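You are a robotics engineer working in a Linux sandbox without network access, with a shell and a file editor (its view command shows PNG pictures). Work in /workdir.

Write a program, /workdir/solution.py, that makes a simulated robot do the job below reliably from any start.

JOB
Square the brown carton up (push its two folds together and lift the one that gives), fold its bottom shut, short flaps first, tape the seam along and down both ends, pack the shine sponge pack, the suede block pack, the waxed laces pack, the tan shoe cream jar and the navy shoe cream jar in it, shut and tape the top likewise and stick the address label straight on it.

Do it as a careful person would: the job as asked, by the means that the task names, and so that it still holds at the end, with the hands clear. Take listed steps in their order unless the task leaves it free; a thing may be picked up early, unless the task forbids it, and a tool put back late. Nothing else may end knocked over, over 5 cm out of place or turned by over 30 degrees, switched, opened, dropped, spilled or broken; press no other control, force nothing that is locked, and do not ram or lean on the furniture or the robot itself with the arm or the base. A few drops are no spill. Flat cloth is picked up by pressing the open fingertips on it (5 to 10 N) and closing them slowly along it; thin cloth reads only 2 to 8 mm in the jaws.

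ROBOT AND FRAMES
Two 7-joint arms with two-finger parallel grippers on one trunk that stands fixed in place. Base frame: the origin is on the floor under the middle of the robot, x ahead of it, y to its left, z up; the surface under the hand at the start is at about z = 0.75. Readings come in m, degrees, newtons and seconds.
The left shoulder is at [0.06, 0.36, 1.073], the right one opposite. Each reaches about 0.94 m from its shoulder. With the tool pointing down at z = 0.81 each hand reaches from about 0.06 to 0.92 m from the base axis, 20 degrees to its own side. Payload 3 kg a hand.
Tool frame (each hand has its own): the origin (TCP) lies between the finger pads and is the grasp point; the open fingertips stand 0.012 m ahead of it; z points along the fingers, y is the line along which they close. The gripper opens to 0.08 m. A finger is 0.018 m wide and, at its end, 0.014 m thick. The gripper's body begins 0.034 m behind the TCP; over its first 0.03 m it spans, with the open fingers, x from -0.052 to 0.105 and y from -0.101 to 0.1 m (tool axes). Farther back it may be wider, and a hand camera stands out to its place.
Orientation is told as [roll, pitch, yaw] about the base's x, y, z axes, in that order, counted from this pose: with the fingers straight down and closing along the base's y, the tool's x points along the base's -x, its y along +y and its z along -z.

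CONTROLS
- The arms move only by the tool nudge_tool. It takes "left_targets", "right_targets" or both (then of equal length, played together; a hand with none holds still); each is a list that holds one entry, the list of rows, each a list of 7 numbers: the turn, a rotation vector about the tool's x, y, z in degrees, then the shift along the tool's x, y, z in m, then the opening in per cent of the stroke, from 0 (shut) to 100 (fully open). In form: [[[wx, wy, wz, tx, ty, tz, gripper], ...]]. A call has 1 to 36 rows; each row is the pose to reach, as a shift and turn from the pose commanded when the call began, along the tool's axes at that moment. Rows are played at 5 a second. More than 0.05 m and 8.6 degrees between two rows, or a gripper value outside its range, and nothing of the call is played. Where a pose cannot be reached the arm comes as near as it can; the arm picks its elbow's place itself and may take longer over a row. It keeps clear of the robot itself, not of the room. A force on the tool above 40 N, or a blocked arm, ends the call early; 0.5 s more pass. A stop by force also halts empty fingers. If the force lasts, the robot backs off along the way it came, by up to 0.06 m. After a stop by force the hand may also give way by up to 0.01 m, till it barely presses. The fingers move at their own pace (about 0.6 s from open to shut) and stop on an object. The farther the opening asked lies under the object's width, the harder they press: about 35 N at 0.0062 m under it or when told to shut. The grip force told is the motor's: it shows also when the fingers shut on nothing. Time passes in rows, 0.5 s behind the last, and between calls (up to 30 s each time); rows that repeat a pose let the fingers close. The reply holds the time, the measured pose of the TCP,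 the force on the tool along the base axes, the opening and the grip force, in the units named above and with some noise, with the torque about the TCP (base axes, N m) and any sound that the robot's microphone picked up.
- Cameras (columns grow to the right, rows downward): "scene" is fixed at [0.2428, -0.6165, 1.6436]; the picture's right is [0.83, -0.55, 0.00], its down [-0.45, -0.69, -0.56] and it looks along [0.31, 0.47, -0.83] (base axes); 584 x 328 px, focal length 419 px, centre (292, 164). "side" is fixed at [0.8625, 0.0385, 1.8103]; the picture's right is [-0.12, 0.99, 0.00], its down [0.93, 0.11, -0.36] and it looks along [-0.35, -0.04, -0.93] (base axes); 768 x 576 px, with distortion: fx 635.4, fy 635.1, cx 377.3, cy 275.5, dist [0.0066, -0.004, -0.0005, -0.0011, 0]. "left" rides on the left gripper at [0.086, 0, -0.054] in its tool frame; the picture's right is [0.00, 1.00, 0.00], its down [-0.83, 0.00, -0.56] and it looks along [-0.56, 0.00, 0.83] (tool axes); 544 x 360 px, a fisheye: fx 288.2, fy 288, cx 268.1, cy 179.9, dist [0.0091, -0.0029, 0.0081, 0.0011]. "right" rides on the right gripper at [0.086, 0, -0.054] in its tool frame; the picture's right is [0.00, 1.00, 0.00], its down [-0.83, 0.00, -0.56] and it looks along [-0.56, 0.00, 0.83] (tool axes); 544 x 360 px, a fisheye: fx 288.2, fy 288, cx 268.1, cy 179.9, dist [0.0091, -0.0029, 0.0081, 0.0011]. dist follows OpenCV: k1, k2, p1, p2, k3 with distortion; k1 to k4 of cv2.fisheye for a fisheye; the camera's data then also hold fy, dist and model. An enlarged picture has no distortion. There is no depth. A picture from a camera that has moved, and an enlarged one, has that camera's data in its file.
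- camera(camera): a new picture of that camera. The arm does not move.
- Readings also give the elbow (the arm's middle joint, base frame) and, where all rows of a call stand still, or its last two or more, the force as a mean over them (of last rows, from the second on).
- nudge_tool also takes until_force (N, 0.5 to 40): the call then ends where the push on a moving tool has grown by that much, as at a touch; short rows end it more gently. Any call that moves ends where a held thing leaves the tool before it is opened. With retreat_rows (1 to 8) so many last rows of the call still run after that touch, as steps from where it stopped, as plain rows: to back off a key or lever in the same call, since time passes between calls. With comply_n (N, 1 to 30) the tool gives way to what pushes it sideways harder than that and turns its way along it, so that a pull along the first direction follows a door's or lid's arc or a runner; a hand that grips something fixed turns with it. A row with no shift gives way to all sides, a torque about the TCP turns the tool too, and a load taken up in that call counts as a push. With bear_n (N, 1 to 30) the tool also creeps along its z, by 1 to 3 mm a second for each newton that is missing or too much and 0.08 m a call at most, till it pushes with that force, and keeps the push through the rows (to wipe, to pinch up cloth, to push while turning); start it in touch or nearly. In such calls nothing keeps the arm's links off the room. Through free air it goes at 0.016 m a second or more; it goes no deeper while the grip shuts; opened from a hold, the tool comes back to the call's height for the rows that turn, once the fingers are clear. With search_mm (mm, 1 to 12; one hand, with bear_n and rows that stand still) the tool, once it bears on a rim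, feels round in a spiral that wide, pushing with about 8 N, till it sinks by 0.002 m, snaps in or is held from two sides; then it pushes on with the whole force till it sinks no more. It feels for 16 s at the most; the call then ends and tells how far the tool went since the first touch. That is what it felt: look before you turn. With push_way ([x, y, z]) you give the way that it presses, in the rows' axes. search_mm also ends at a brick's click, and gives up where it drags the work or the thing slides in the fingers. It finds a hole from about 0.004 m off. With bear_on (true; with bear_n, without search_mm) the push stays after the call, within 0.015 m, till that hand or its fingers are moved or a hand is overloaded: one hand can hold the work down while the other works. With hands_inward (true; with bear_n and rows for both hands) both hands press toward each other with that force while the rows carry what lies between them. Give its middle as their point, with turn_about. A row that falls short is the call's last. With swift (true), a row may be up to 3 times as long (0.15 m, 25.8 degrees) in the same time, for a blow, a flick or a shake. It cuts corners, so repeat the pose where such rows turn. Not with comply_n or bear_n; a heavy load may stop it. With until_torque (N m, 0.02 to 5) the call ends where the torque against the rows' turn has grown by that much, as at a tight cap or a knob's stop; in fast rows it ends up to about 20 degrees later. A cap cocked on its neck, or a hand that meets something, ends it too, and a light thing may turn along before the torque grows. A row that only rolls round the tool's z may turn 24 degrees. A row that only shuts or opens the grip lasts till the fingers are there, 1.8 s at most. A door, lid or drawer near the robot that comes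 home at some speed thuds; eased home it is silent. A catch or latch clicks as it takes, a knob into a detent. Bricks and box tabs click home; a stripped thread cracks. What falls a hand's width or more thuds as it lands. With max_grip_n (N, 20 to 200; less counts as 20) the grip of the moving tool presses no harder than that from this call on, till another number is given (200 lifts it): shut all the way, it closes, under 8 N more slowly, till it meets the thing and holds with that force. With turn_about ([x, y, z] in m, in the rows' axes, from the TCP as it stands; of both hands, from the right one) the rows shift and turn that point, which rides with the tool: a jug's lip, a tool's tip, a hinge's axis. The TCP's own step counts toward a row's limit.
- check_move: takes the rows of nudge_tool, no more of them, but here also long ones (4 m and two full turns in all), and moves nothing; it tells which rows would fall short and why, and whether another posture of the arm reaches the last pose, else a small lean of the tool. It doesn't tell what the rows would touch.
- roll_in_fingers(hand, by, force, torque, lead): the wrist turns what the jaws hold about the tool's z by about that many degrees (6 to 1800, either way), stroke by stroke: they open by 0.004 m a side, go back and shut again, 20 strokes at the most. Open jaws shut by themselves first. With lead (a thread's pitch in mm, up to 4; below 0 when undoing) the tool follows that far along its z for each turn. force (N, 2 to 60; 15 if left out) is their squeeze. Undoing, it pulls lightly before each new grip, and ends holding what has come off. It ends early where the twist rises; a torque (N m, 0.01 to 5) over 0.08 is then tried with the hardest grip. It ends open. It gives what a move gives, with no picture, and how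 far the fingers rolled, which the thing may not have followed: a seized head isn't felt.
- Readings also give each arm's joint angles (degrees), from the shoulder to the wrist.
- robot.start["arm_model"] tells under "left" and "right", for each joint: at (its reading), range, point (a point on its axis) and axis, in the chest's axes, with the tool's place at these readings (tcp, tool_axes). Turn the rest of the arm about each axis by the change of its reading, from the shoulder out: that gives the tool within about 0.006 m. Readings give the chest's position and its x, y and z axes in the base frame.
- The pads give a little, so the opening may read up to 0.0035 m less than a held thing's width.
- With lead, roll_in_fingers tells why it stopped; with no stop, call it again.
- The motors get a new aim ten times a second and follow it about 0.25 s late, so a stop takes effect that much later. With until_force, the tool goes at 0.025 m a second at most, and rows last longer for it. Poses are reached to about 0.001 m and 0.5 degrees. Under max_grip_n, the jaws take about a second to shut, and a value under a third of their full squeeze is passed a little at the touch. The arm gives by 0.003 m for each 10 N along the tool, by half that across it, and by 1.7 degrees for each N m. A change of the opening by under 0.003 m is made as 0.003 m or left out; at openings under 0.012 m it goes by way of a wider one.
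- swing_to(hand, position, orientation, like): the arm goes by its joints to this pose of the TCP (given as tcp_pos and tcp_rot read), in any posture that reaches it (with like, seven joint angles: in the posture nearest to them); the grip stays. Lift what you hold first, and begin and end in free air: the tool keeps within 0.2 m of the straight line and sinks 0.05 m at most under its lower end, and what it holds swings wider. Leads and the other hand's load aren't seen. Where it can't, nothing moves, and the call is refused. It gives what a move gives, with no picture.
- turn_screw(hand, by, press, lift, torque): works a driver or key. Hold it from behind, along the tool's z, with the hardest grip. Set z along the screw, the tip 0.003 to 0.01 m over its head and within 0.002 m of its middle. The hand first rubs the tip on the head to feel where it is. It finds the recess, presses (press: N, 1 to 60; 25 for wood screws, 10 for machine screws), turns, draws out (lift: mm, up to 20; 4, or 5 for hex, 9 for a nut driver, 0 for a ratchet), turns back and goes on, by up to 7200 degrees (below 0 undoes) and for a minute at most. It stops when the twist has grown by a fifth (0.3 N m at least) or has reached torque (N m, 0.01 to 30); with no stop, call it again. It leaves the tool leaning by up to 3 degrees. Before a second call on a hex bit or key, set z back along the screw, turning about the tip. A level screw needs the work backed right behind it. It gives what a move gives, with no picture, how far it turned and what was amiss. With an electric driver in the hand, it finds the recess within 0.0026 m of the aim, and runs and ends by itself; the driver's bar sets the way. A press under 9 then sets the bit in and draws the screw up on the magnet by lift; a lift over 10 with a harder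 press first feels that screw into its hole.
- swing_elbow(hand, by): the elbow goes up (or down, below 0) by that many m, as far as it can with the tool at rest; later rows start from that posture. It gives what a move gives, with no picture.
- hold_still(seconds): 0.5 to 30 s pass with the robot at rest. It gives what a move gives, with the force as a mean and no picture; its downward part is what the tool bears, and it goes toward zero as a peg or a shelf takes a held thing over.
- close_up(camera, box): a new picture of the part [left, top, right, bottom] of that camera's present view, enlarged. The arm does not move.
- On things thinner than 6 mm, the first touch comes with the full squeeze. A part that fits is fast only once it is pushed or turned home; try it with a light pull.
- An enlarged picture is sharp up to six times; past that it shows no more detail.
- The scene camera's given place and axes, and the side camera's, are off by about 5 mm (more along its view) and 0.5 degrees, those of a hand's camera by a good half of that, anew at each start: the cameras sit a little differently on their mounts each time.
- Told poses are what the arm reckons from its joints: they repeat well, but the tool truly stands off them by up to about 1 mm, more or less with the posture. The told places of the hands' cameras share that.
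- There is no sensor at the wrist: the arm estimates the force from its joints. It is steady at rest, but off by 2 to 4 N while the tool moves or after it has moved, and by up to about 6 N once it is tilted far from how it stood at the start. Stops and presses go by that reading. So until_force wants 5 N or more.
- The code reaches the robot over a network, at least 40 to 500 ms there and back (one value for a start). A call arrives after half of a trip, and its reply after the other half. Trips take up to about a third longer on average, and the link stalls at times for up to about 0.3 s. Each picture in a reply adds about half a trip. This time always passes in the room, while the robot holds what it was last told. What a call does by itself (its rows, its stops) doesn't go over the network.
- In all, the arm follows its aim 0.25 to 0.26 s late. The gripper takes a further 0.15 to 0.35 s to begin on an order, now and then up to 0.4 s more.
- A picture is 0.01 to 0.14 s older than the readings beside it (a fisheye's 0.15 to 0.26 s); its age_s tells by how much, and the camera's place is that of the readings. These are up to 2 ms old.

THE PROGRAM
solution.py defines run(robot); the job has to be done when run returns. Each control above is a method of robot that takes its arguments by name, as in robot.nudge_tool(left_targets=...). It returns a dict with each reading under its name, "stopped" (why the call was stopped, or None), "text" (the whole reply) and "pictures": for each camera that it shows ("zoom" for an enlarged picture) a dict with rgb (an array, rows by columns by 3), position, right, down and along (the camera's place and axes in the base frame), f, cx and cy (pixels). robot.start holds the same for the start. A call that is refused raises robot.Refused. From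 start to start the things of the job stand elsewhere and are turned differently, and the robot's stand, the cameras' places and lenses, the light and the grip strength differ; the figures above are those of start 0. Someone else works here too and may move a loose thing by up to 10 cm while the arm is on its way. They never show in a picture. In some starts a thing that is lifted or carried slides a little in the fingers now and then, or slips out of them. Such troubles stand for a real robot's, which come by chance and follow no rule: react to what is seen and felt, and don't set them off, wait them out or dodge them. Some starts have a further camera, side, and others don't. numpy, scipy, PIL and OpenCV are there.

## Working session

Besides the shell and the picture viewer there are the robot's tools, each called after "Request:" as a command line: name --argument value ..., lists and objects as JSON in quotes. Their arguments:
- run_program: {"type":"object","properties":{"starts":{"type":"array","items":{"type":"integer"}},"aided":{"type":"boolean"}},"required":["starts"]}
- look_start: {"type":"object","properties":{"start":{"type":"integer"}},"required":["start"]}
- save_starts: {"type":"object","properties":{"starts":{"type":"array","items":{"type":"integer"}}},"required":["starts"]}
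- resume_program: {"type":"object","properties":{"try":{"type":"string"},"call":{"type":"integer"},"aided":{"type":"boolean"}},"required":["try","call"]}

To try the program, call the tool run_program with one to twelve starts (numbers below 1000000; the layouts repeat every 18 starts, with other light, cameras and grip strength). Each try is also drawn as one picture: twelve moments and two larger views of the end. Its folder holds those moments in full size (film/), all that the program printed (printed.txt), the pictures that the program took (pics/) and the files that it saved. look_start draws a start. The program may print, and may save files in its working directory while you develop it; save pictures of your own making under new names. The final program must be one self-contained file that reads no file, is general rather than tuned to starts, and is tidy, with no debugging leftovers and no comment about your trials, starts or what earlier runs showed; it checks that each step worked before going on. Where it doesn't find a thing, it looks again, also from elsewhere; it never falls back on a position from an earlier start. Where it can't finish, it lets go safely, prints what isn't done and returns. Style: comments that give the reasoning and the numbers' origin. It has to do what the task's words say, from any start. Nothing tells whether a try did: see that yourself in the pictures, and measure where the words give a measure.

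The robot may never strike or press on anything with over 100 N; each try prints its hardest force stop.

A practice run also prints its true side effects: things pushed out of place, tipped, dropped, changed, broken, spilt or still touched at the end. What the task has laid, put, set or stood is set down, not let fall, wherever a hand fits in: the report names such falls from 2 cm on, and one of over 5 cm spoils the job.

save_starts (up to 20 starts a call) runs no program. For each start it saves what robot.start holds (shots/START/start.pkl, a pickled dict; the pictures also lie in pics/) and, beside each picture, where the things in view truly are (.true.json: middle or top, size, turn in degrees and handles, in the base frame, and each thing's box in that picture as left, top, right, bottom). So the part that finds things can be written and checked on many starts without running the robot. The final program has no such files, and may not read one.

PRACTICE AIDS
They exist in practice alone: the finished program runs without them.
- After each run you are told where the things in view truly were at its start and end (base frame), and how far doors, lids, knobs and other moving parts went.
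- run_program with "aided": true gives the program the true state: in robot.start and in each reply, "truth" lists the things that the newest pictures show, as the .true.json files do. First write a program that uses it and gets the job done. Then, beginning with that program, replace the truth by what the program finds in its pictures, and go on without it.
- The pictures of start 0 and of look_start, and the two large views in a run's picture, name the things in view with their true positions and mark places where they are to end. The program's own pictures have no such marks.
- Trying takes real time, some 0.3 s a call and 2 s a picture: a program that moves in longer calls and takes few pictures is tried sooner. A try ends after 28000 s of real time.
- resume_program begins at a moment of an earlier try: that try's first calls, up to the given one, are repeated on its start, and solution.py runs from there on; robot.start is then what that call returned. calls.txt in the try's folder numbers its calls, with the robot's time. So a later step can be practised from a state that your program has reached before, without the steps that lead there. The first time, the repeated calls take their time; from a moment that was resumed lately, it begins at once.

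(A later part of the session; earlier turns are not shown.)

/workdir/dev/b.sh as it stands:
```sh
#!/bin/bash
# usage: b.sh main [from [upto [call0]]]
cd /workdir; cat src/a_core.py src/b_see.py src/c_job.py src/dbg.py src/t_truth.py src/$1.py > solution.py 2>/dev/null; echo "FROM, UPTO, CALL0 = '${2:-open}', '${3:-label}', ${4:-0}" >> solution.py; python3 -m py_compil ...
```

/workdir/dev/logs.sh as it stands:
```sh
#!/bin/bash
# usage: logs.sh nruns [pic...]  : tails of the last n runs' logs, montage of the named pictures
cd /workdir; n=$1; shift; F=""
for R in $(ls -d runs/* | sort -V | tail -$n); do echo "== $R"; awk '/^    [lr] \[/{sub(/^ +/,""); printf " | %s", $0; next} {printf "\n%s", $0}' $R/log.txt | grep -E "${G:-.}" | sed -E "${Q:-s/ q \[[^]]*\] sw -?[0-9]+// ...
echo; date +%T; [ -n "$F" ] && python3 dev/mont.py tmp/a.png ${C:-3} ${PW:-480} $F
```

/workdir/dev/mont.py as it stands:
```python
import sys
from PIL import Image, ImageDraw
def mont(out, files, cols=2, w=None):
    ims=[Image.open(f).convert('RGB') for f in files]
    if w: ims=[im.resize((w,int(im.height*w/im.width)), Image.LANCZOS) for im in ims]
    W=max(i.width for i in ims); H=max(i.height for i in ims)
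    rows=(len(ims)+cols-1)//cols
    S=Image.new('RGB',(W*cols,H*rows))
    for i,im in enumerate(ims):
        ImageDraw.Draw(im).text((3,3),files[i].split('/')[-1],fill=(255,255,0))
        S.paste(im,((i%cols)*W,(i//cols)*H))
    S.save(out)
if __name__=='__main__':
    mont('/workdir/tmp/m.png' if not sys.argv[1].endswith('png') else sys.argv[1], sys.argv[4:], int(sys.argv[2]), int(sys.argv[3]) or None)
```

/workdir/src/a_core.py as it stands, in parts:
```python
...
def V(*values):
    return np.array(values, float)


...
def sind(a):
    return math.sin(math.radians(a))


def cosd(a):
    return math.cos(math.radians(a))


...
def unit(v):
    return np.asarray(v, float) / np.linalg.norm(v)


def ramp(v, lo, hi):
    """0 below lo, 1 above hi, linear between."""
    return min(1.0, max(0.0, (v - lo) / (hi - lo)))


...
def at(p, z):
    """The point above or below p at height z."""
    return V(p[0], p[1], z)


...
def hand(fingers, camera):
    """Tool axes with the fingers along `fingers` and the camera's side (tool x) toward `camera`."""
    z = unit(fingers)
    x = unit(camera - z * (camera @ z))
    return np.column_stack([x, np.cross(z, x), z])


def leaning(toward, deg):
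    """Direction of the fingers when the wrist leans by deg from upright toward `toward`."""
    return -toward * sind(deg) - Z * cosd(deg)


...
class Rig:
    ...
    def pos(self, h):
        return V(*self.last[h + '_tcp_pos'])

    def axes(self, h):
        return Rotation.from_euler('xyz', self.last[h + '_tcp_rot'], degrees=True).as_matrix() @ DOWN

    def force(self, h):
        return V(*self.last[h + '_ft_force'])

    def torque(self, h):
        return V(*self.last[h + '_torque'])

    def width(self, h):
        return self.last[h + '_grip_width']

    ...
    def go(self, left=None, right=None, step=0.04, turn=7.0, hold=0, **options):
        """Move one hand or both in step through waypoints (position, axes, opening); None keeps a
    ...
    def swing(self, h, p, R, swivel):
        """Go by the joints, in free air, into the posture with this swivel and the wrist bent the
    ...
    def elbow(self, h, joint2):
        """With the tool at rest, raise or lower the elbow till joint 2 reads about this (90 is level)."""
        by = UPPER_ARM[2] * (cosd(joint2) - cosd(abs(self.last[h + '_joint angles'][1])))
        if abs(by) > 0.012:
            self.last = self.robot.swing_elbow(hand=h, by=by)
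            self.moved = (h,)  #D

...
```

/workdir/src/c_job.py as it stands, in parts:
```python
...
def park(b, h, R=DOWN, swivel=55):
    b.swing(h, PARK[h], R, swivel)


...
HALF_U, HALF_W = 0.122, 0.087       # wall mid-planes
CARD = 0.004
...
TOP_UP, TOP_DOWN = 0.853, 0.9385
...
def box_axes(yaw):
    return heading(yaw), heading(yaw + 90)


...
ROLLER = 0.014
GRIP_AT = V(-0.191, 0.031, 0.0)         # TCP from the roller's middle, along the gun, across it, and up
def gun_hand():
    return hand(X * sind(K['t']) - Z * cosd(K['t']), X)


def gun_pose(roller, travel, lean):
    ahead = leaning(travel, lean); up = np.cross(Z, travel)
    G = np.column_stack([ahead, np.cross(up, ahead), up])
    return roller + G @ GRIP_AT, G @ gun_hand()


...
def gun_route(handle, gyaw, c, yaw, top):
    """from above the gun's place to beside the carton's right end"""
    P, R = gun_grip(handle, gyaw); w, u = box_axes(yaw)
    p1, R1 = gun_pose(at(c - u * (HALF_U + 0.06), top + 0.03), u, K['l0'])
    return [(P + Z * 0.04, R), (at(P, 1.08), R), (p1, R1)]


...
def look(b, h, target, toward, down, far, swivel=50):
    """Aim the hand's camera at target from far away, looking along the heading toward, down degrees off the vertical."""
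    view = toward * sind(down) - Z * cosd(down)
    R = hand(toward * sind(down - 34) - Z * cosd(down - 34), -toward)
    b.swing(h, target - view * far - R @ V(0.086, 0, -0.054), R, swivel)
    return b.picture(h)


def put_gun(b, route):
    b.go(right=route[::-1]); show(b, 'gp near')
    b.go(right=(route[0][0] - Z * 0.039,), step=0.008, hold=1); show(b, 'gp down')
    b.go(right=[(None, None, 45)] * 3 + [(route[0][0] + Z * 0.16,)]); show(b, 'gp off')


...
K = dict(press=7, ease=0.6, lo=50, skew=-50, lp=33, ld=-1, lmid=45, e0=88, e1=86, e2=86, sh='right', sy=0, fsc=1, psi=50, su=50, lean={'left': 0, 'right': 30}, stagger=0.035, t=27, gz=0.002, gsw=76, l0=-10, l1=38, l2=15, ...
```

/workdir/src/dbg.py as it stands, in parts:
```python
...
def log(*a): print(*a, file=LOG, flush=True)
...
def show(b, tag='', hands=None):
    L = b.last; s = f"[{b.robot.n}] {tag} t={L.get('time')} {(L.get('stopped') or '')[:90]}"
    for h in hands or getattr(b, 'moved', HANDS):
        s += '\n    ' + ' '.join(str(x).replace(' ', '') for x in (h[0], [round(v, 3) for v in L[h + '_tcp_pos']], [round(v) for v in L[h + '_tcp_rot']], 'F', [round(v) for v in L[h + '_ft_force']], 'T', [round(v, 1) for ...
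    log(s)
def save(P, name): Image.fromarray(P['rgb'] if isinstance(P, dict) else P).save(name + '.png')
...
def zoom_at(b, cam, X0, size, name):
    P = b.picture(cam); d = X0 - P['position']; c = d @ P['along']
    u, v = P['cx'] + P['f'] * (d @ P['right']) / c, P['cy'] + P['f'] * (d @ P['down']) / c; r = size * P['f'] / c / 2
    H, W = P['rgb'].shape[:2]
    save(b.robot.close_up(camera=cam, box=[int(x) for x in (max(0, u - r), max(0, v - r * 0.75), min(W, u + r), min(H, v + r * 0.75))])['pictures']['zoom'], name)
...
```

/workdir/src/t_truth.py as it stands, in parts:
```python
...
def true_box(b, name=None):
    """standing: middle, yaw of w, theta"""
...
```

View /workdir/tmp/a.png

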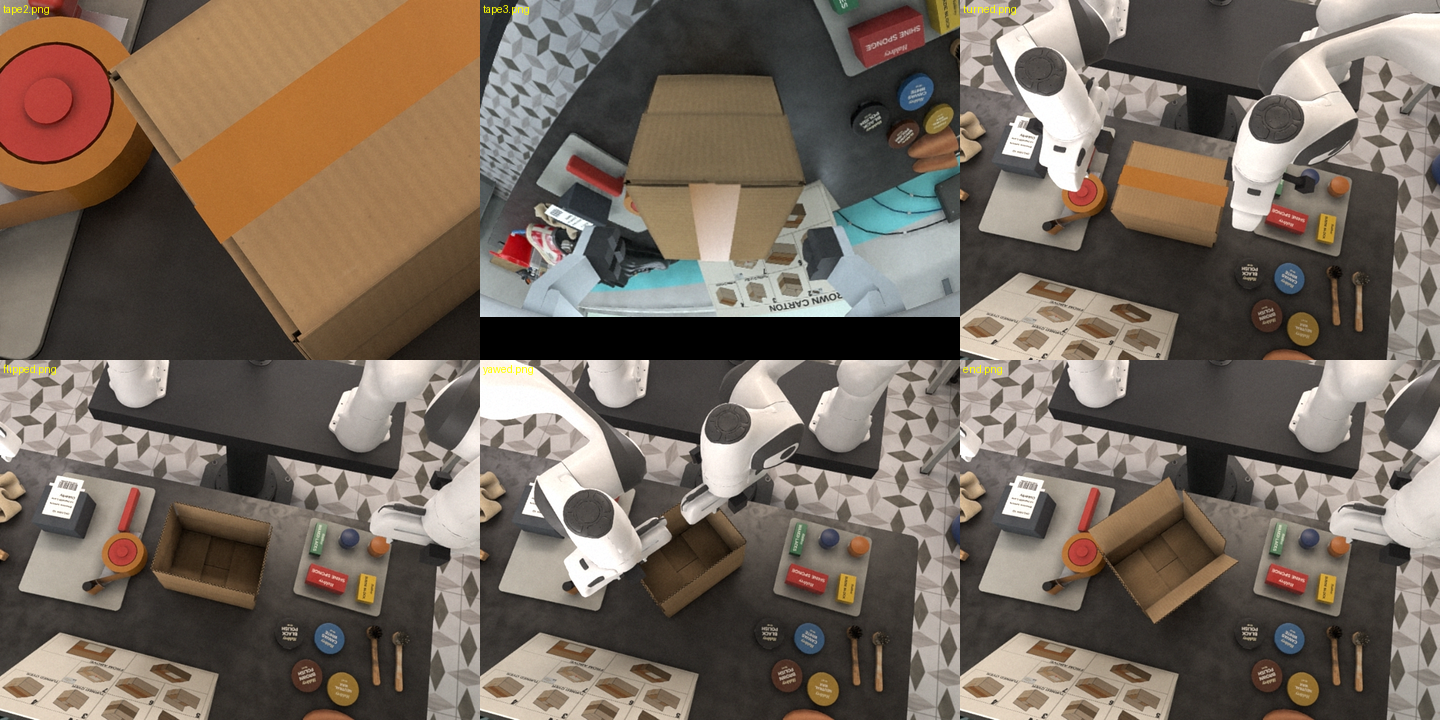

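```bash
cd /workdir; cat > src/m2.py <<'E'
def main(b):
    c, yaw, top = V(0.5798, 0.0106, 0), 51, TOP_DOWN
    w, u = box_axes(yaw); end = HALF_U + CARD / 2; ROUND = 0.003
    def G(along, dz, lean): return gun_pose(at(c + u * along, top + dz), u, lean)
    def on(along, dz, a, lean, press=K['press']):
        n, d = u * sind(a) + Z * cosd(a), u * cosd(a) - Z * sind(a)
        F = press * (n - 0.25 * d); p, R = gun_pose(at(c + u * along, top + dz) + n * (ROLLER + ROUND), u, lean)
        soft = unit(np.cross(w, at(c + u * along, top + dz) + n * ROLLER - p))
        return p - 0.0003 * F - 0.001 * soft * (soft @ F), R
    e = end - ROUND; l0, l1 = K['l0'], K['l1']
    b.g['right'] = 0; b.g['left'] = 100; b.p['right'], b.R['right'] = on(-0.03, -ROUND, 0, l0 + 15)
    def rel(p, R):
        r = p - R @ gun_hand().T @ GRIP_AT - at(c + u * end, top); return f'({r @ u * 1000:.1f},{r[2] * 1000:.1f})'
    def sh(tag, pic=None):
        F = b.force('right') - V(3, 0, -6); T = b.torque('right') - V(0.3, 0.4, 0.3)
        log(tag, 'cmd', rel(b.p['right'], b.R['right']), 'is', rel(b.pos('right'), b.axes('right')), f'Fu {F @ u:.1f} Fz {F[2]:.1f} Tw {T @ w:.2f}', b.width('right'))
        if pic: zoom_at(b, 'left', at(c + u * (end + 0.01) + w * 0.03, top), 0.13, pic)
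    b.go(right=[on(a, -ROUND, 0, l0 + 15 + (l1 - l0 - 15) * ramp(a, -0.03, end - 0.02)) for a in np.linspace(-0.025, e - 0.02, 30)], hold=2); sh('t top', 'p0')
    for a in (-0.01, -0.005, 0): b.go(right=on(e + a, -ROUND, 0, l1), hold=2); sh(f't top {a}')
    for a in (30, 60, 90):
        b.go(right=on(e, -ROUND, a, l1, 3), step=0.003, hold=2); sh(f't corner {a}', f'p{a}')
    b.go(right=on(e, -0.012, 90, l1, 0), step=0.003, hold=2); sh('t wall2 0', 'q0')
    for f in (4, 8, 12): b.go(right=on(e, -0.012, 90, l1, f), step=0.003, hold=2); sh(f't wall2 {f}')
    for dz in (-0.016, -0.02, -0.024, -0.028, -0.032, -0.04, -0.05, -0.06):
        b.go(right=on(e, dz, 90, l1, 12), step=0.004, hold=2); sh(f't down {dz}', 'q1' if dz == -0.028 else None)
        if b.force('right')[2] > 12: break
    sh('last', 'q2')
    b.go(right=[(b.p['right'] + u * 0.03,), G(end + ROLLER + 0.02, 0.06, l1)], step=0.02, hold=2); sh('t off')
    b.go(left=[(b.p['left'] + Z * 0.04,), (b.p['left'] + Z * 0.07 + Y * 0.12,)]); park(b, 'left')
    b.go(right=G(-0.03, 0.06, 5)); b.elbow('right', 86)
    route = gun_route(V(0.482, -0.233, 0), 1, c, yaw, top); put_gun(b, route); park(b, 'right'); true_box(b, 'tape1')
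    save(look(b, 'left', at(c + u * 0.124, top - 0.03), -u, 50, 0.25), 'tape3'); park(b, 'left')
    save(look(b, 'right', at(c - u * 0.124, top - 0.03), u, 45, 0.22), 'tape2')
E
dev/b.sh m2 tape tape 124; rm tmp/a.png
```

```text
built m2 tape tape 124
```

Request:
resume_program --try "runs/046_start5" --call 124 --aided true

```text
start 5: the program ran to its end; ended at 383 s after 49 calls; force stops 0; side effects: none; picture: runs/048_start5/film.png
truly, at the start (base frame, m): brown carton middle [0.538, 0.111, 0.752], turned -91.0 degrees; shine sponge pack middle [0.554, 0.326, 0.777], turned -96.0 degrees; brown carton inside top [0.494, 0.112, 0.838], turned -91.0 degrees; suede block pack middle [0.555, 0.431, 0.772], turned 0.0 degrees; waxed laces pack middle [0.447, 0.289, 0.77], turned -3.0 degrees; tan shoe cream jar middle [0.436, 0.448, 0.779], turned -93.0 degrees; navy shoe cream jar middle [0.431, 0.368, 0.779], turned -93.0 degrees; address label middle [0.506, -0.399, 0.834], turned -88.0 degrees; brown carton back top flap middle [0.628, -0.061, 0.762], turned to 0.0 degrees (shut 90.0, open 0.0); brown carton back wall middle [0.534, -0.059, 0.762], turned to 178.0 degrees (shut 90.0, open 0.0); order board middle [0.499, 0.369, 0.754], turned -93.0 degrees; brown carton front top flap middle [0.632, 0.109, 0.752], turned to 0.0 degrees (shut 90.0, open 0.0); brown carton left top flap middle [0.629, 0.144, 0.759], turned to 0.0 degrees (shut 90.0, open 0.0); red tape gun middle [0.576, -0.24, 0.788], turned 2.0 degrees; brown carton back bottom flap middle [0.441, -0.057, 0.762], turned to 0.0 degrees (shut 90.0, open 0.0); brown carton left wall middle [0.539, 0.146, 0.759], turned to 2.0 degrees (shut 90.0, open 0.0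)
truly, at the end (base frame, m): brown carton middle [0.526, -0.058, 0.886], turned -39.0 degrees; shine sponge pack middle [0.554, 0.327, 0.777], turned -96.0 degrees; brown carton inside top [0.581, 0.009, 0.931], turned -39.0 degrees; suede block pack middle [0.555, 0.432, 0.772], turned 0.0 degrees; waxed laces pack middle [0.447, 0.29, 0.77], turned -3.0 degrees; tan shoe cream jar middle [0.436, 0.449, 0.779], turned -93.0 degrees; navy shoe cream jar middle [0.431, 0.369, 0.779], turned -93.0 degrees; address label middle [0.506, -0.399, 0.834], turned -88.0 degrees; brown carton right bottom flap middle [0.642, -0.041, 0.933], turned to 90.3 degrees (shut 90.0, open 0.0); brown carton right wall middle [0.676, -0.068, 0.886], turned to 89.4 degrees (shut 90.0, open 0.0); brown carton back bottom flap middle [0.609, 0.042, 0.937], turned to 90.2 degrees (shut 90.0, open 0.0); brown carton front bottom flap middle [0.553, -0.025, 0.937], turned to 90.2 degrees (shut 90.0, open 0.0); brown carton right top flap middle [0.676, -0.068, 0.797], turned to -0.0 degrees (shut 90.0, open 0.0); brown carton back wall middle [0.637, 0.076, 0.886], turned to 90.6 degrees (shut 90.0, open 0.0); brown carton left bottom flap middle [0.52, 0.058, 0.933], turned to 90.4 degrees (shut 90.0, open 0.0); carton leaflet middle [0.939, -0.103, 0.883], turned -91.0 degrees
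truly, parts that move: brown carton back top flap turns from 90 (shut) to 0 (open) degrees: 0 at the start, 0 to 0.5 on the way, 0.5 at the end; brown carton back wall turns from 90 (shut) to 0 (open) degrees: 178 at the start, 90.6 to 178 on the way, 90.6 at the end; brown carton front top flap turns from 90 (shut) to 0 (open) degrees: 0 at the start, 0 to 1 on the way, 1 at the end; brown carton left top flap turns from 90 (shut) to 0 (open) degrees: 0 at the start, -0.5 to 0 on the way, -0.5 at the end; brown carton back bottom flap turns from 90 (shut) to 0 (open) degrees: 0 at the start, 0 to 90.3 on the way, 90.2 at the end; brown carton left wall turns from 90 (shut) to 0 (open) degrees: 2 at the start, 2 to 89.4 on the way, 89.4 at the end; brown carton left bottom flap turns from 90 (shut) to 0 (open) degrees: 90.4 at the start, 90.4 to 90.4 on the way, 90.4 at the end; brown carton right bottom flap turns from 90 (shut) to 0 (open) degrees: 90.4 at the start, 90.3 to 90.4 on the way, 90.3 at the end
```

```bash
cd /workdir; N=150 W=200 C=3 dev/logs.sh 1 p0 p30 p60 p90 q0 q1 q2 tape2 tape3
```

```text
== runs/048_start5
t top cmd (-18.2,9.7) is (-21.4,14.0) Fu -1.6 Fz 8.4 Tw -0.73 0.0221
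t top -0.01 cmd (-8.2,9.6) is (-11.6,13.6) Fu -2.3 Fz 8.8 Tw -0.94 0.0221
t top -0.005 cmd (-3.2,9.6) is (-6.1,13.9) Fu -3.3 Fz 8.0 Tw -0.85 0.0221
t top 0 cmd (1.8,9.6) is (3.5,8.8) Fu 0.5 Fz 3.9 Tw 0.13 0.0219
t corner 30 cmd (5.8,10.5) is (6.4,9.7) Fu -1.9 Fz 0.6 Tw -0.01 0.0219
t corner 60 cmd (10.3,5.3) is (10.9,4.8) Fu -1.6 Fz 1.1 Tw 0.02 0.0219
t corner 90 cmd (11.2,-2.1) is (11.6,-2.3) Fu 0.1 Fz 1.4 Tw -0.01 0.0219
t wall2 0 cmd (14.0,-12.0) is (14.8,-12.5) Fu -0.9 Fz 1.6 Tw -0.01 0.0219
t wall2 4 cmd (10.2,-10.8) is (12.0,-11.8) Fu 1.6 Fz -0.7 Tw 0.30 0.0219
t wall2 8 cmd (6.4,-9.7) is (10.4,-11.0) Fu 3.7 Fz -0.8 Tw 0.63 0.0221
t wall2 12 cmd (2.6,-8.5) is (8.1,-9.7) Fu 6.2 Fz 1.5 Tw 0.77 0.0223
t down -0.016 cmd (2.6,-12.5) is (8.2,-13.3) Fu 4.1 Fz 3.3 Tw 0.84 0.0223
t down -0.02 cmd (2.6,-16.5) is (8.2,-16.5) Fu 5.6 Fz 4.5 Tw 0.74 0.0223
t down -0.024 cmd (2.6,-20.5) is (8.2,-20.5) Fu 5.5 Fz 3.6 Tw 0.73 0.0223
t down -0.028 cmd (2.6,-24.5) is (7.1,-25.1) Fu 5.0 Fz 2.8 Tw 0.56 0.0223
t down -0.032 cmd (2.6,-28.5) is (7.1,-29.2) Fu 4.6 Fz 3.7 Tw 0.56 0.0223
t down -0.04 cmd (2.6,-36.5) is (7.0,-37.3) Fu 4.0 Fz 2.6 Tw 0.74 0.0223
t down -0.05 cmd (2.6,-46.5) is (6.9,-46.3) Fu 3.3 Fz 1.5 Tw 0.62 0.0223
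t down -0.06 cmd (2.6,-56.5) is (7.8,-56.0) Fu 4.9 Fz 5.4 Tw 0.56 0.0223
last cmd (2.6,-56.5) is (7.8,-56.0) Fu 4.9 Fz 5.4 Tw 0.56 0.0223
t off cmd (34.0,60.0) is (33.6,60.4) Fu -2.2 Fz 0.7 Tw 0.14 0.0221
MISS left 0.0062 -0.5 []
[163] gp near | r [0.523,-0.234,0.831] [0,27,-179] F [2,0,-4] T [-0.1,0.4,0.3] w 0.0219
[164] gp down | r [0.523,-0.233,0.792] [0,27,-179] F [1,0,-4] T [-0.1,0.4,0.2] w 0.0219
[165] gp off | r [0.523,-0.234,0.991] [0,27,-179] F [1,1,-1] T [-0.1,0.2,0.2] w 0.0359
[168] truth: C@[0.526,-0.058,0.886] y-39.0 t90; inside@[0.581,0.009,0.931] y-39.0 tNone
   box [0.5808 0.0096 0.    ] 51.0 90 Fz 0.886

10:30:36
```

View /workdir/tmp/a.png

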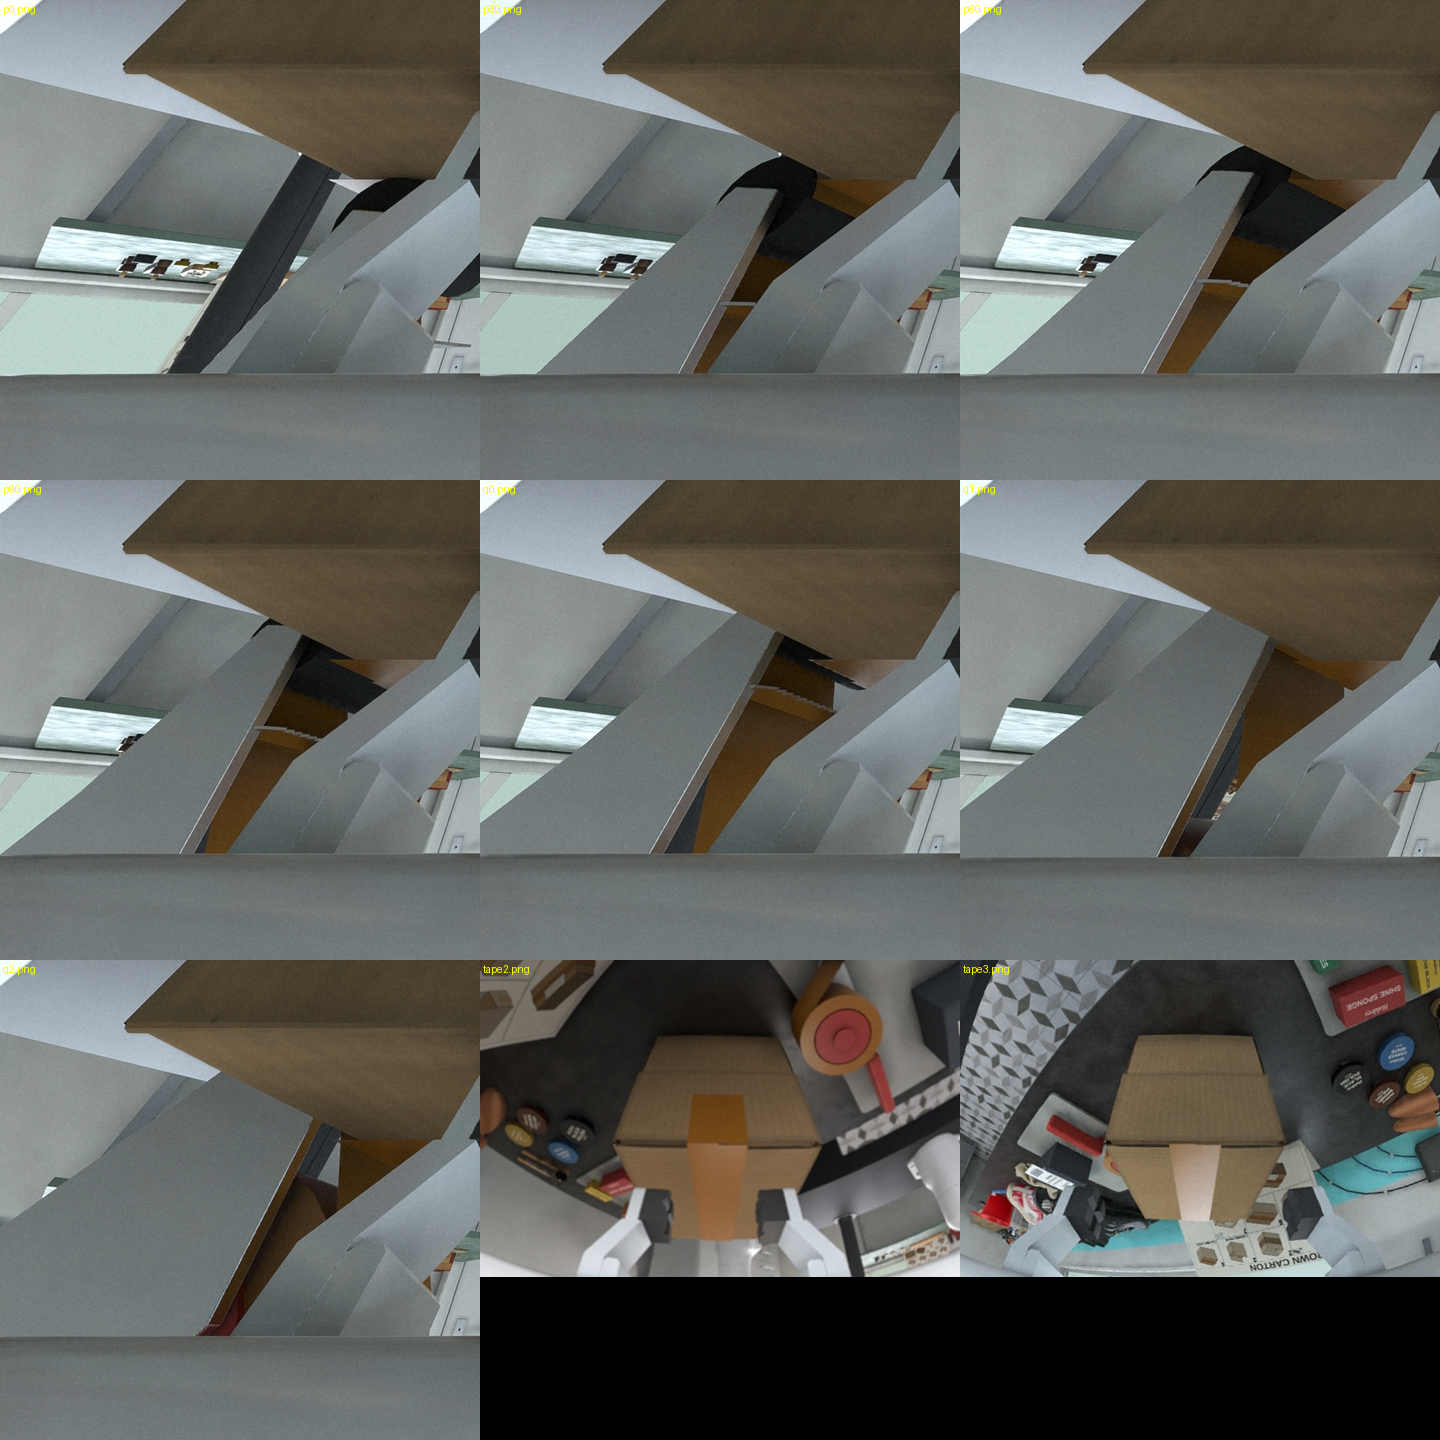

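```bash
cd /workdir; for R in $(ls -d runs/* | sort -V); do echo "$R $(ls $R/*.png | xargs -n1 basename | sed 's/.png//' | grep -v '^film$' | tr '\n' ' ' | cut -c1-150)"; done | sed -n '12,45p'; ls dev
```

```text
runs/013_start0 s2 
runs/014_start0 abort_scene abort_side r0 
runs/015_start0 c1 c2 s0 s1 
runs/016_start0 c1 l1 l2 s1 z1 z2 z3 
runs/017_start0 z0 z1 z2 z3 
runs/018_start0 s1 s1_scene 
runs/019_start0 down down_scene front lift lift_scene off off_scene turned turned_scene 
runs/020_start0 bent sq sq2 sq2_scene 
runs/021_start0 fold folded folded_scene 
runs/022_start0 abort_scene abort_side long20 
runs/023_start0 abort_scene abort_side long20 
runs/024_start0 
runs/025_start0 
runs/026_start0 long20 long45 long70 long90 longoff longoff_scene 
runs/027_start0 held held_scene l0 r0 
runs/028_start0 held held_scene z0 z1 z2 z3 z4 z5 
runs/029_start0 abort_scene abort_side z0 
runs/030_start0 abort_scene abort_side z0 
runs/031_start0 z0 z1 z2 z3 
runs/032_start0 abort_scene abort_side z0 
runs/033_start0 r1 r2 z0 z1 z2 z3 
runs/034_start0 r0 r1 r2 r3 r4 z1 
runs/035_start0 r0 r1 r2 r3 r4 r5 r6 r7 z1 
runs/036_start0 
runs/037_start4 abort abort_scene slid slid_scene 
runs/037_start14 
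runs/038_start5 abort abort_scene open open_scene 
runs/038_start14 abort abort_scene 
runs/039_start5 abort abort_scene 
runs/039_start14 abort abort_scene 
runs/040_start5 abort abort_scene 
runs/040_start14 abort abort_scene 
runs/041_start5 abort abort_scene 
runs/041_start14 abort abort_scene 
ak.py
b.sh
base.py
cam.py
dry.py
e1.py
e10.py
e11.py
e12.py
e13.py
e14.py
e15.py
e16.py
e17.py
e18.py
e19.py
e2.py
e20.py
e21.py
e22.py
e23.py
e24.py
e25.py
e26.py
e27.py
e28.py
e3.py
e4.py
e5.py
e6.py
e7.py
e8.py
e9.py
gun.py
job.py
kin.py
last.sh
logs.sh
mont.py
sweep.py
```

```bash
cd /workdir; for n in 028 031 033; do echo == $n; sed -n '/^def main/,$p' runs/${n}_start0/solution.py | cut -c1-220 | head -50; done; cat runs/033_start0/log.txt 2>/dev/null | cut -c1-200 | tail -40; python3 dev/mont.py tmp/a.png 4 360 runs/028_start0/z[0-5].png runs/031_start0/z[0-3].png runs/033_start0/[rz]?.png
```

```text
== 028
def main(robot, b):
    b.g['right'] = 0
    c = V(0.568, -0.022, 0); top = 0.9385; yw = c[1] - 0.124; r = 0.014
    b.go(left=(b.p['left'] - Z * 0.009,), step=0.002, hold=2); b.show('press'); seen(b, ('side',), keys=('bottom',))
    def G(y, z, lean): return gunpose(V(c[0], y, z), Y, lean)
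    def zz(n, y=None): zoom_at(b, 'side', (c[0], yw if y is None else y, top - 0.02), 0.22, n)
    b.go(right=G(yw - r - 0.01, top - 0.05, -25), step=0.02); b.show('near')
    b.go(right=G(yw - r + 0.01, top - 0.05, -25), step=0.003, until_force=8); b.show('touch', True); zz('z0')
    y0 = yw - r + 0.003
    b.go(right=G(y0, top - 0.05, -25), hold=2); b.show('pressed')
    b.go(right=G(y0, top - 0.025, -25), step=0.004); b.show('up'); zz('z1')
    b.go(right=G(y0, top - 0.002, -25), step=0.004); b.show('up')
    b.go(right=[G(yw + 0.002 - (r - 0.001) * cosd(a), top - 0.002 + (r - 0.001) * sind(a), -25) for a in range(15, 91, 15)]); b.show('corner'); zz('z2')
    z1 = top + r - 0.003
    for i, d in enumerate((0.03, 0.06, 0.09)):
        b.go(right=G(yw + d, z1, -25), step=0.005); b.show('along'); zz(f'z{3+i}', yw + 0.03)
    seen(b, ('side', 'scene'), 'held', keys=('carton', 'gun', 'tape'))
    log([t for t in b.truth if 'tape' in t['name']])
== 031
def main(robot, b):
    b.g['right'] = 0
    c = V(0.568, -0.022, 0); top = 0.9385; yw = c[1] - 0.124; r = 0.014
    def G(y, z, lean): return gunpose(V(c[0], y, z), Y, lean)
    z1 = top + r - 0.003
    for d in (0.095, 0.1, 0.11):
        b.go(right=G(yw + d, z1, -25), step=0.005, hold=2); b.show('along')
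    b.go(left=(b.p['left'] + V(0, 0.0, 0.04),), step=0.01, hold=2); b.show('off'); seen(b, ('side',), keys=('bottom',))
    b.last = b.r.hold_still(seconds=1); b.moved = ('right',); b.show('alone')
    b.go(left=(V(0.55, 0.32, 1.1),))
    b.go(right=G(yw + 0.11, z1, 30), hold=2); b.show('lean', True)
    zoom_at(b, 'scene', (c[0], yw, top - 0.02), 0.2, 'z0')
    zoom_at(b, 'side', (c[0], yw + 0.06, top), 0.25, 'z1')
    for dz in (0.005, 0.015, 0.03):
        b.go(right=G(yw + 0.11, z1 + dz, 30), step=0.004, hold=2); b.show('up'); seen(b, ('side',), keys=('bottom',))
    zoom_at(b, 'side', (c[0], yw + 0.06, top), 0.25, 'z2')
    zoom_at(b, 'scene', (c[0], yw + 0.03, top - 0.02), 0.25, 'z3')
== 033
def main(robot, b):
    L = V(0.522, -0.466, 0.834)
    b.look('right', L + V(-0.02, 0, 0), (0.0, 0, -1), 0.25, right=(0, 1, 0)); b.show('top', True)
    b.zoom('right', [152, 80, 392, 280], 'z0')
    b.go(right=[(V(0.45, -0.466, 1.0), hand(X * cosd(40) - Z * sind(40), Y)), (V(0.42, -0.466, 0.86),)]); b.show('side', True)
    b.pic('right', 'r1'); b.zoom('right', [152, 80, 392, 280], 'z1')
    b.go(right=[(V(0.43, -0.47, 0.815), hand(X * cosd(40) - Z * sind(40), Y), 50)]); b.show('side', True)
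    b.pic('right', 'r2'); b.zoom('right', [152, 80, 392, 280], 'z2')
    zoom_at(b, 'scene', L, 0.22, 'z3')
    log([t for t in b.r.camera(camera='right')['truth'] if 'label' in t['name']])
[1] top t=2.9 
   r [0.5427,-0.4659,0.9908] [0,34,0] F [1.3,-1.2,-0.5] w 0.08 0 T [0.14, 0.16, -0.11] q [2, 17, -13, 107, -3, 91, -11]
[3] side t=9.9 
   r [0.4192,-0.4656,0.8597] [50,0,-90] F [2.1,1.0,2.1] w 0.08 0 T [-0.03, 0.34, 0.01] q [-31, -3, 12, 164, 152, 32, -77]
[6] side t=12.5 
   r [0.4297,-0.4693,0.8152] [50,0,-90] F [0.3,-0.3,3.3] w 0.04 0 T [0.0, 0.6, 0.15] q [-32, 8, 11, 160, 155, 39, -86]
[{'name': 'address label', 'centre': [0.522, -0.466, 0.834], 'size': [0.076, 0.114, 0.0], 'yaw': -86.0, 'tilt': 0, 'foot_top_z': [0.833, 0.835]}, {'name': 'label feeder', 'centre': [0.548, -0.464, 0.7
```

View /workdir/tmp/a.png

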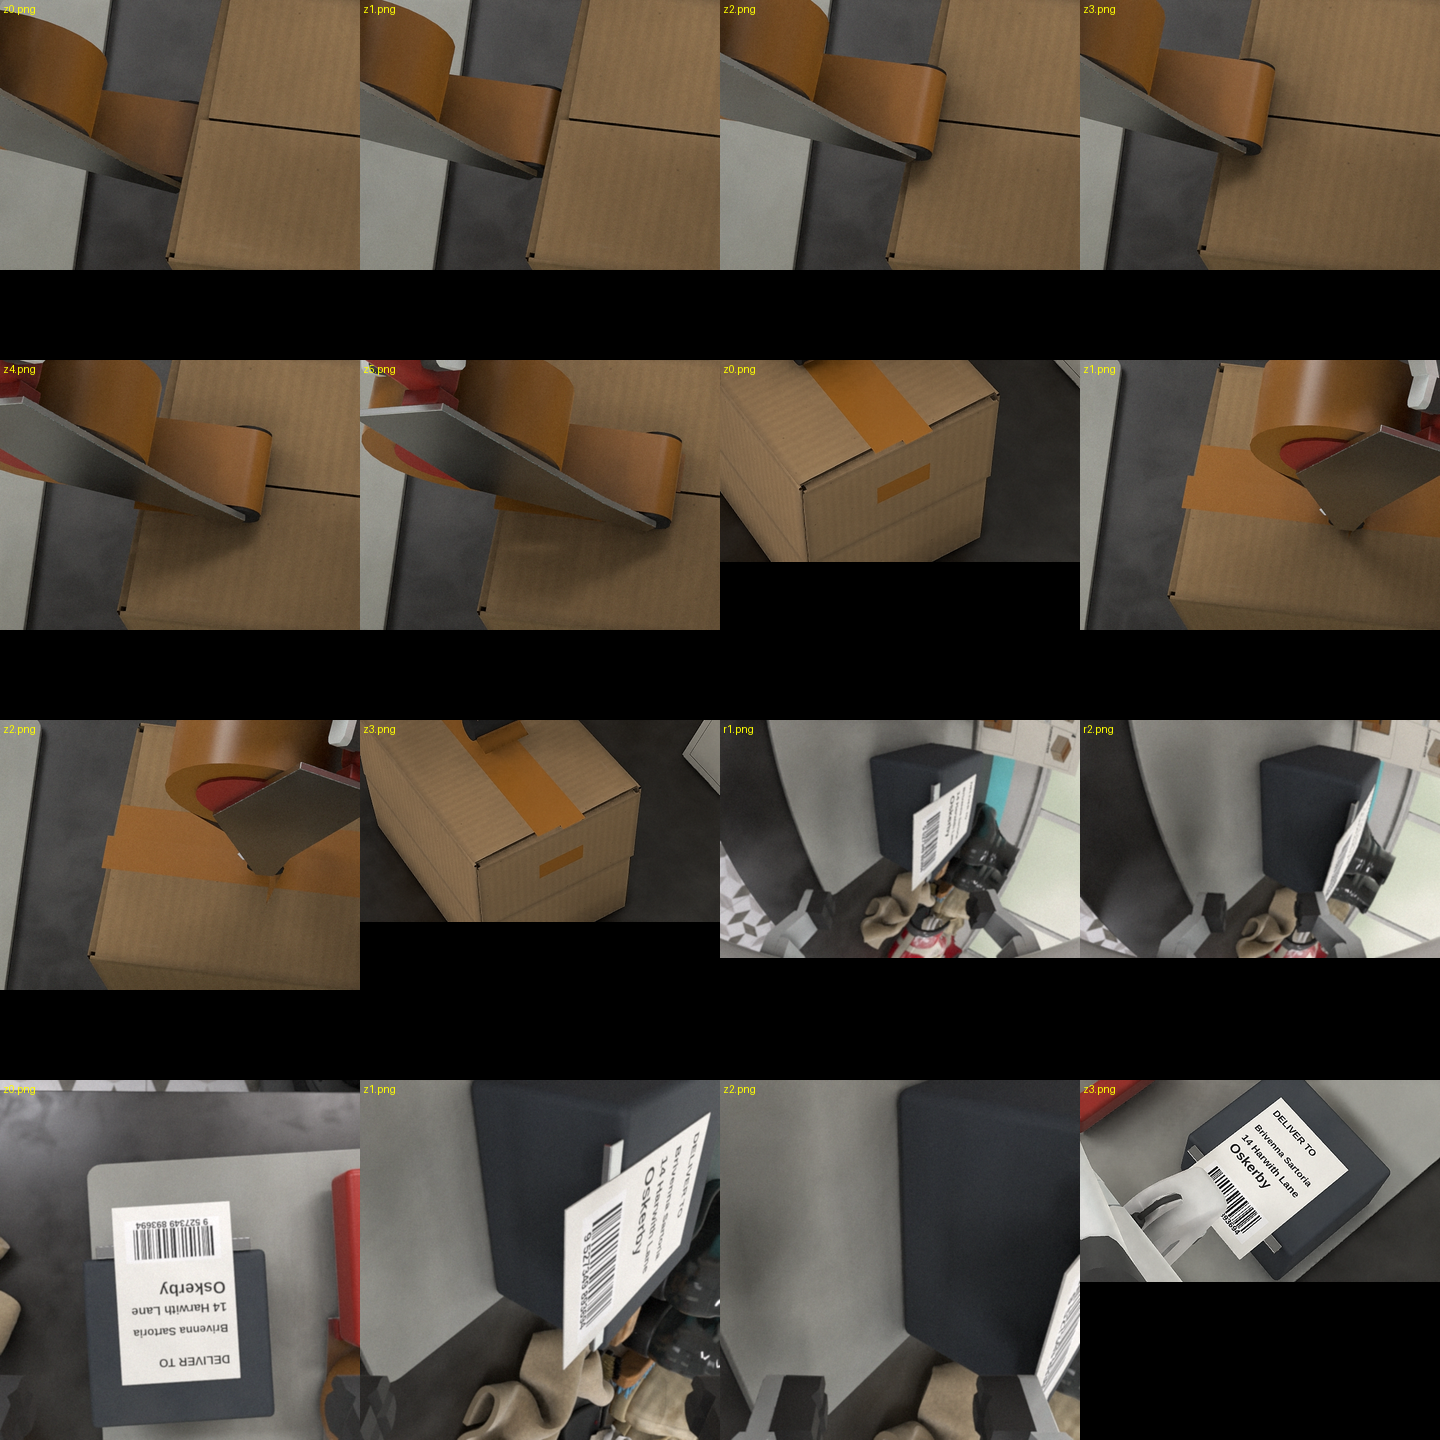

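```bash
cd /workdir; python3 - <<'E'
s=open('src/m2.py').read()
i=s.index("    b.go(right=[on(a, -ROUND, 0, l0 + 15"); j=s.index("    b.go(left=[(b.p['left'] + Z * 0.04,)")
s=s[:i]+'''    b.go(right=[on(a, -ROUND, 0, l0 + 15 + (l1 - l0 - 15) * ramp(a, -0.03, end - 0.02)) for a in np.linspace(-0.025, e, 30)], hold=2); sh('t top')
    b.go(right=[G(end + 0.03, 0.02, l1), G(end + 0.03, -0.01, l1)], step=0.01)
    for lean, dz, f in ((38, -0.012, 17), (46, -0.035, 12), (56, -0.055, 12)):
        b.go(right=G(end + 0.022, dz, lean), step=0.01, turn=4, hold=2); sh(f'off {lean}'); show(b)
        b.go(right=on(e, dz, 90, lean, f), step=0.003, hold=2); sh(f'on {lean}')
        b.go(right=on(e, dz - 0.008, 90, lean, f), step=0.003, hold=2); sh(f'moved {lean}')
        b.go(right=G(end + 0.022, dz - 0.008, lean), step=0.01)
    b.go(right=[(b.p['right'] + u * 0.01,), G(end + ROLLER + 0.02, 0.06, l1)], step=0.02, hold=2); sh('t off')
'''+s[j:]
s=s.replace("b.go(left=[(b.p['left'] + Z * 0.04,), (b.p['left'] + Z * 0.07 + Y * 0.12,)]); park(b, 'left')","b.go(left=[(b.p['left'] + Z * 0.04,), (b.p['left'] + Z * 0.07 + Y * 0.12,)]); park(b, 'left')")
s=s[:s.index("    save(look(b, 'right'")]
open('src/m2.py','w').write(s)
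E
dev/b.sh m2 tape tape 124; rm tmp/a.png
```

```text
built m2 tape tape 124
```

Request:
resume_program --try "runs/046_start5" --call 124 --aided true

```text
start 5: the program ran to its end; ended at 366 s after 28 calls; force stops 0; side effects: none; picture: runs/049_start5/film.png
truly, at the start (base frame, m): brown carton middle [0.538, 0.111, 0.752], turned -91.0 degrees; shine sponge pack middle [0.554, 0.326, 0.777], turned -96.0 degrees; brown carton inside top [0.494, 0.112, 0.838], turned -91.0 degrees; suede block pack middle [0.555, 0.431, 0.772], turned 0.0 degrees; waxed laces pack middle [0.447, 0.289, 0.77], turned -3.0 degrees; tan shoe cream jar middle [0.436, 0.448, 0.779], turned -93.0 degrees; navy shoe cream jar middle [0.431, 0.368, 0.779], turned -93.0 degrees; address label middle [0.506, -0.399, 0.834], turned -88.0 degrees; brown carton back top flap middle [0.628, -0.061, 0.762], turned to 0.0 degrees (shut 90.0, open 0.0); brown carton back wall middle [0.534, -0.059, 0.762], turned to 178.0 degrees (shut 90.0, open 0.0); order board middle [0.499, 0.369, 0.754], turned -93.0 degrees; brown carton front top flap middle [0.632, 0.109, 0.752], turned to 0.0 degrees (shut 90.0, open 0.0); brown carton left top flap middle [0.629, 0.144, 0.759], turned to 0.0 degrees (shut 90.0, open 0.0); red tape gun middle [0.576, -0.24, 0.788], turned 2.0 degrees; brown carton back bottom flap middle [0.441, -0.057, 0.762], turned to 0.0 degrees (shut 90.0, open 0.0); brown carton left wall middle [0.539, 0.146, 0.759], turned to 2.0 degrees (shut 90.0, open 0.0)
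truly, at the end (base frame, m): brown carton middle [0.526, -0.058, 0.886], turned -39.0 degrees; shine sponge pack middle [0.554, 0.327, 0.777], turned -96.0 degrees; brown carton inside top [0.58, 0.009, 0.931], turned -39.0 degrees; suede block pack middle [0.555, 0.432, 0.772], turned 0.0 degrees; waxed laces pack middle [0.447, 0.29, 0.77], turned -3.0 degrees; tan shoe cream jar middle [0.436, 0.449, 0.779], turned -93.0 degrees; navy shoe cream jar middle [0.431, 0.369, 0.779], turned -93.0 degrees; address label middle [0.506, -0.399, 0.834], turned -88.0 degrees; label feeder middle [0.532, -0.399, 0.796], turned -88.0 degrees; order board middle [0.499, 0.37, 0.754], turned -93.0 degrees; tape gun board middle [0.58, -0.325, 0.754], turned -88.0 degrees; canvas white lid middle [0.7, 0.36, 0.764], turned -105.0 degrees; black polish dauber middle [0.712, 0.48, 0.764], turned 10.0 degrees; red tape gun middle [0.577, -0.215, 0.788], turned 1.0 degrees; canvas white tin middle [0.7, 0.36, 0.758], turned -105.0 degrees; white-bristled dauber middle [0.713, 0.54, 0.764], turned 5.0 degrees
truly, parts that move: brown carton back top flap turns from 90 (shut) to 0 (open) degrees: 0 at the start, 0 to 0.6 on the way, 0.6 at the end; brown carton back wall turns from 90 (shut) to 0 (open) degrees: 178 at the start, 90.6 to 178 on the way, 90.6 at the end; brown carton front top flap turns from 90 (shut) to 0 (open) degrees: 0 at the start, 0 to 0.9 on the way, 0.9 at the end; brown carton left top flap turns from 90 (shut) to 0 (open) degrees: 0 at the start, -0.5 to 0 on the way, -0.5 at the end; brown carton back bottom flap turns from 90 (shut) to 0 (open) degrees: 0 at the start, 0 to 90.3 on the way, 90.2 at the end; brown carton left wall turns from 90 (shut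) to 0 (open) degrees: 2 at the start, 2 to 89.4 on the way, 89.4 at the end; brown carton left bottom flap turns from 90 (shut) to 0 (open) degrees: 90.4 at the start, 90.4 to 90.4 on the way, 90.4 at the end; brown carton right bottom flap turns from 90 (shut) to 0 (open) degrees: 90.4 at the start, 90.3 to 90.4 on the way, 90.3 at the end
```

```bash
cd /workdir; Q='s/xx//' N=150 W=200 C=1 PW=600 dev/logs.sh 1 tape3
```

```text
== runs/049_start5
t top cmd (1.8,9.6) is (3.5,9.1) Fu 0.1 Fz 1.4 Tw 0.30 0.0219
off 38 cmd (22.0,-12.0) is (21.4,-11.9) Fu -0.7 Fz 1.8 Tw -0.12 0.0219
[127]  | r [0.394,0.161,1.096] [-60,-44,102] F [4,0,-4] T [0.0,0.5,0.3] w 0.0219 q [-26,57,99,135,-133,69,59] sw 59
on 38 cmd (-2.1,-7.0) is (5.1,-7.8) Fu 7.3 Fz 3.2 Tw 0.62 0.0225
moved 38 cmd (-2.1,-15.0) is (4.5,-14.9) Fu 5.7 Fz 5.0 Tw 0.64 0.0228
off 46 cmd (22.0,-35.0) is (21.6,-35.1) Fu -1.7 Fz 1.6 Tw -0.00 0.0221
[131]  | r [0.377,0.174,1.059] [-66,-38,106] F [4,-2,-4] T [0.4,0.3,0.6] w 0.0221 q [-19,52,93,135,-136,73,61] sw 54
on 46 cmd (4.3,-31.2) is (9.5,-33.9) Fu 4.2 Fz 1.3 Tw 0.54 0.0221
moved 46 cmd (4.3,-39.2) is (9.5,-41.4) Fu 3.2 Fz 2.0 Tw 0.54 0.0221
off 56 cmd (22.0,-55.0) is (21.6,-55.3) Fu -0.5 Fz 1.1 Tw 0.09 0.0221
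[135]  | r [0.356,0.19,1.016] [-73,-30,109] F [4,0,-5] T [0.3,0.5,0.2] w 0.0221 q [-8,49,84,134,-139,80,60] sw 49
on 56 cmd (6.4,-51.5) is (9.9,-53.1) Fu 4.7 Fz 0.5 Tw 0.46 0.0221
moved 56 cmd (6.4,-59.5) is (10.0,-59.8) Fu 4.2 Fz 3.4 Tw 0.51 0.0221
t off cmd (34.0,60.0) is (33.6,59.8) Fu -0.4 Fz 0.1 Tw 0.12 0.0221
MISS left 0.0062 -0.7 []
[144] gp near | r [0.524,-0.233,0.83] [0,27,-180] F [1,0,-3] T [-0.1,0.5,0.2] w 0.0219 q [-74,76,78,146,-120,64,-99] sw 74
[145] gp down | r [0.524,-0.233,0.792] [0,27,-179] F [1,0,-3] T [-0.2,0.3,0.4] w 0.0219 q [-72,77,72,144,-126,62,-97] sw 74
[146] gp off | r [0.523,-0.233,0.991] [0,27,-179] F [2,1,-1] T [0.1,0.1,0.1] w 0.0359 q [-82,73,103,148,-95,72,-109] sw 74
[149] truth: C@[0.526,-0.058,0.886] y-39.0 t90; inside@[0.58,0.009,0.931] y-39.0 tNone
   box [0.5808 0.0096 0.    ] 51.0 90 Fz 0.886

10:34:34
```

View /workdir/tmp/a.png

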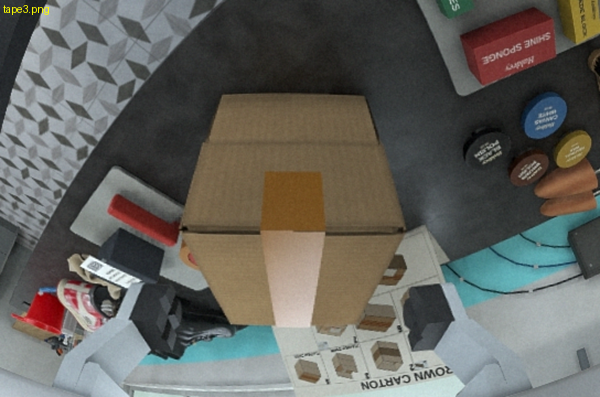

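```bash
cd /workdir; python3 - <<'E'
s=open('src/m2.py').read()
i=s.index("    b.go(right=[G(end + 0.03, 0.02, l1)")
s=s[:i]+'''    b.go(right=[G(end + 0.03, 0.02, l1)], step=0.01)
    R2 = hand(leaning(w, K['l2']), w); tip = at(c + w * 0.07, top)
    for i, (lean, dz, f) in enumerate(((38, -0.04, 12), (46, -0.04, 6), (46, -0.04, 12), (46, -0.014, 6), (38, -0.014, 12), (38, -0.014, 17))):
        b.go(right=[G(end + 0.03, 0.03, lean), G(end + 0.022, dz, lean)], step=0.02, turn=5, hold=2); sh(f'off {lean}')
        b.go(right=on(e, dz, 90, lean, f), step=0.003, hold=2); sh(f'on {lean} {f}')
        b.go(right=on(e, dz - 0.004, 90, lean, f), step=0.003, hold=2); sh(f'moved {lean}')
        b.go(right=[G(end + 0.025, dz - 0.004, lean), G(end + 0.025, 0.05, lean), G(-0.1, 0.06, 0)], step=0.03)
        b.go(left=(tip + Z * 0.12,)); park(b, 'left')
        save(look(b, 'left', at(c + u * 0.124, top - 0.03), -u, 45, 0.25), f'w{i}'); park(b, 'left')
        b.swing('left', tip + Z * 0.15, R2, 65); b.go(left=(tip + Z * 0.03,)); b.go(left=(tip + Z * 0.007,), step=0.004)
'''
open('src/m2.py','w').write(s)
E
dev/b.sh m2 tape tape 124; rm tmp/a.png
```

```text
built m2 tape tape 124
```

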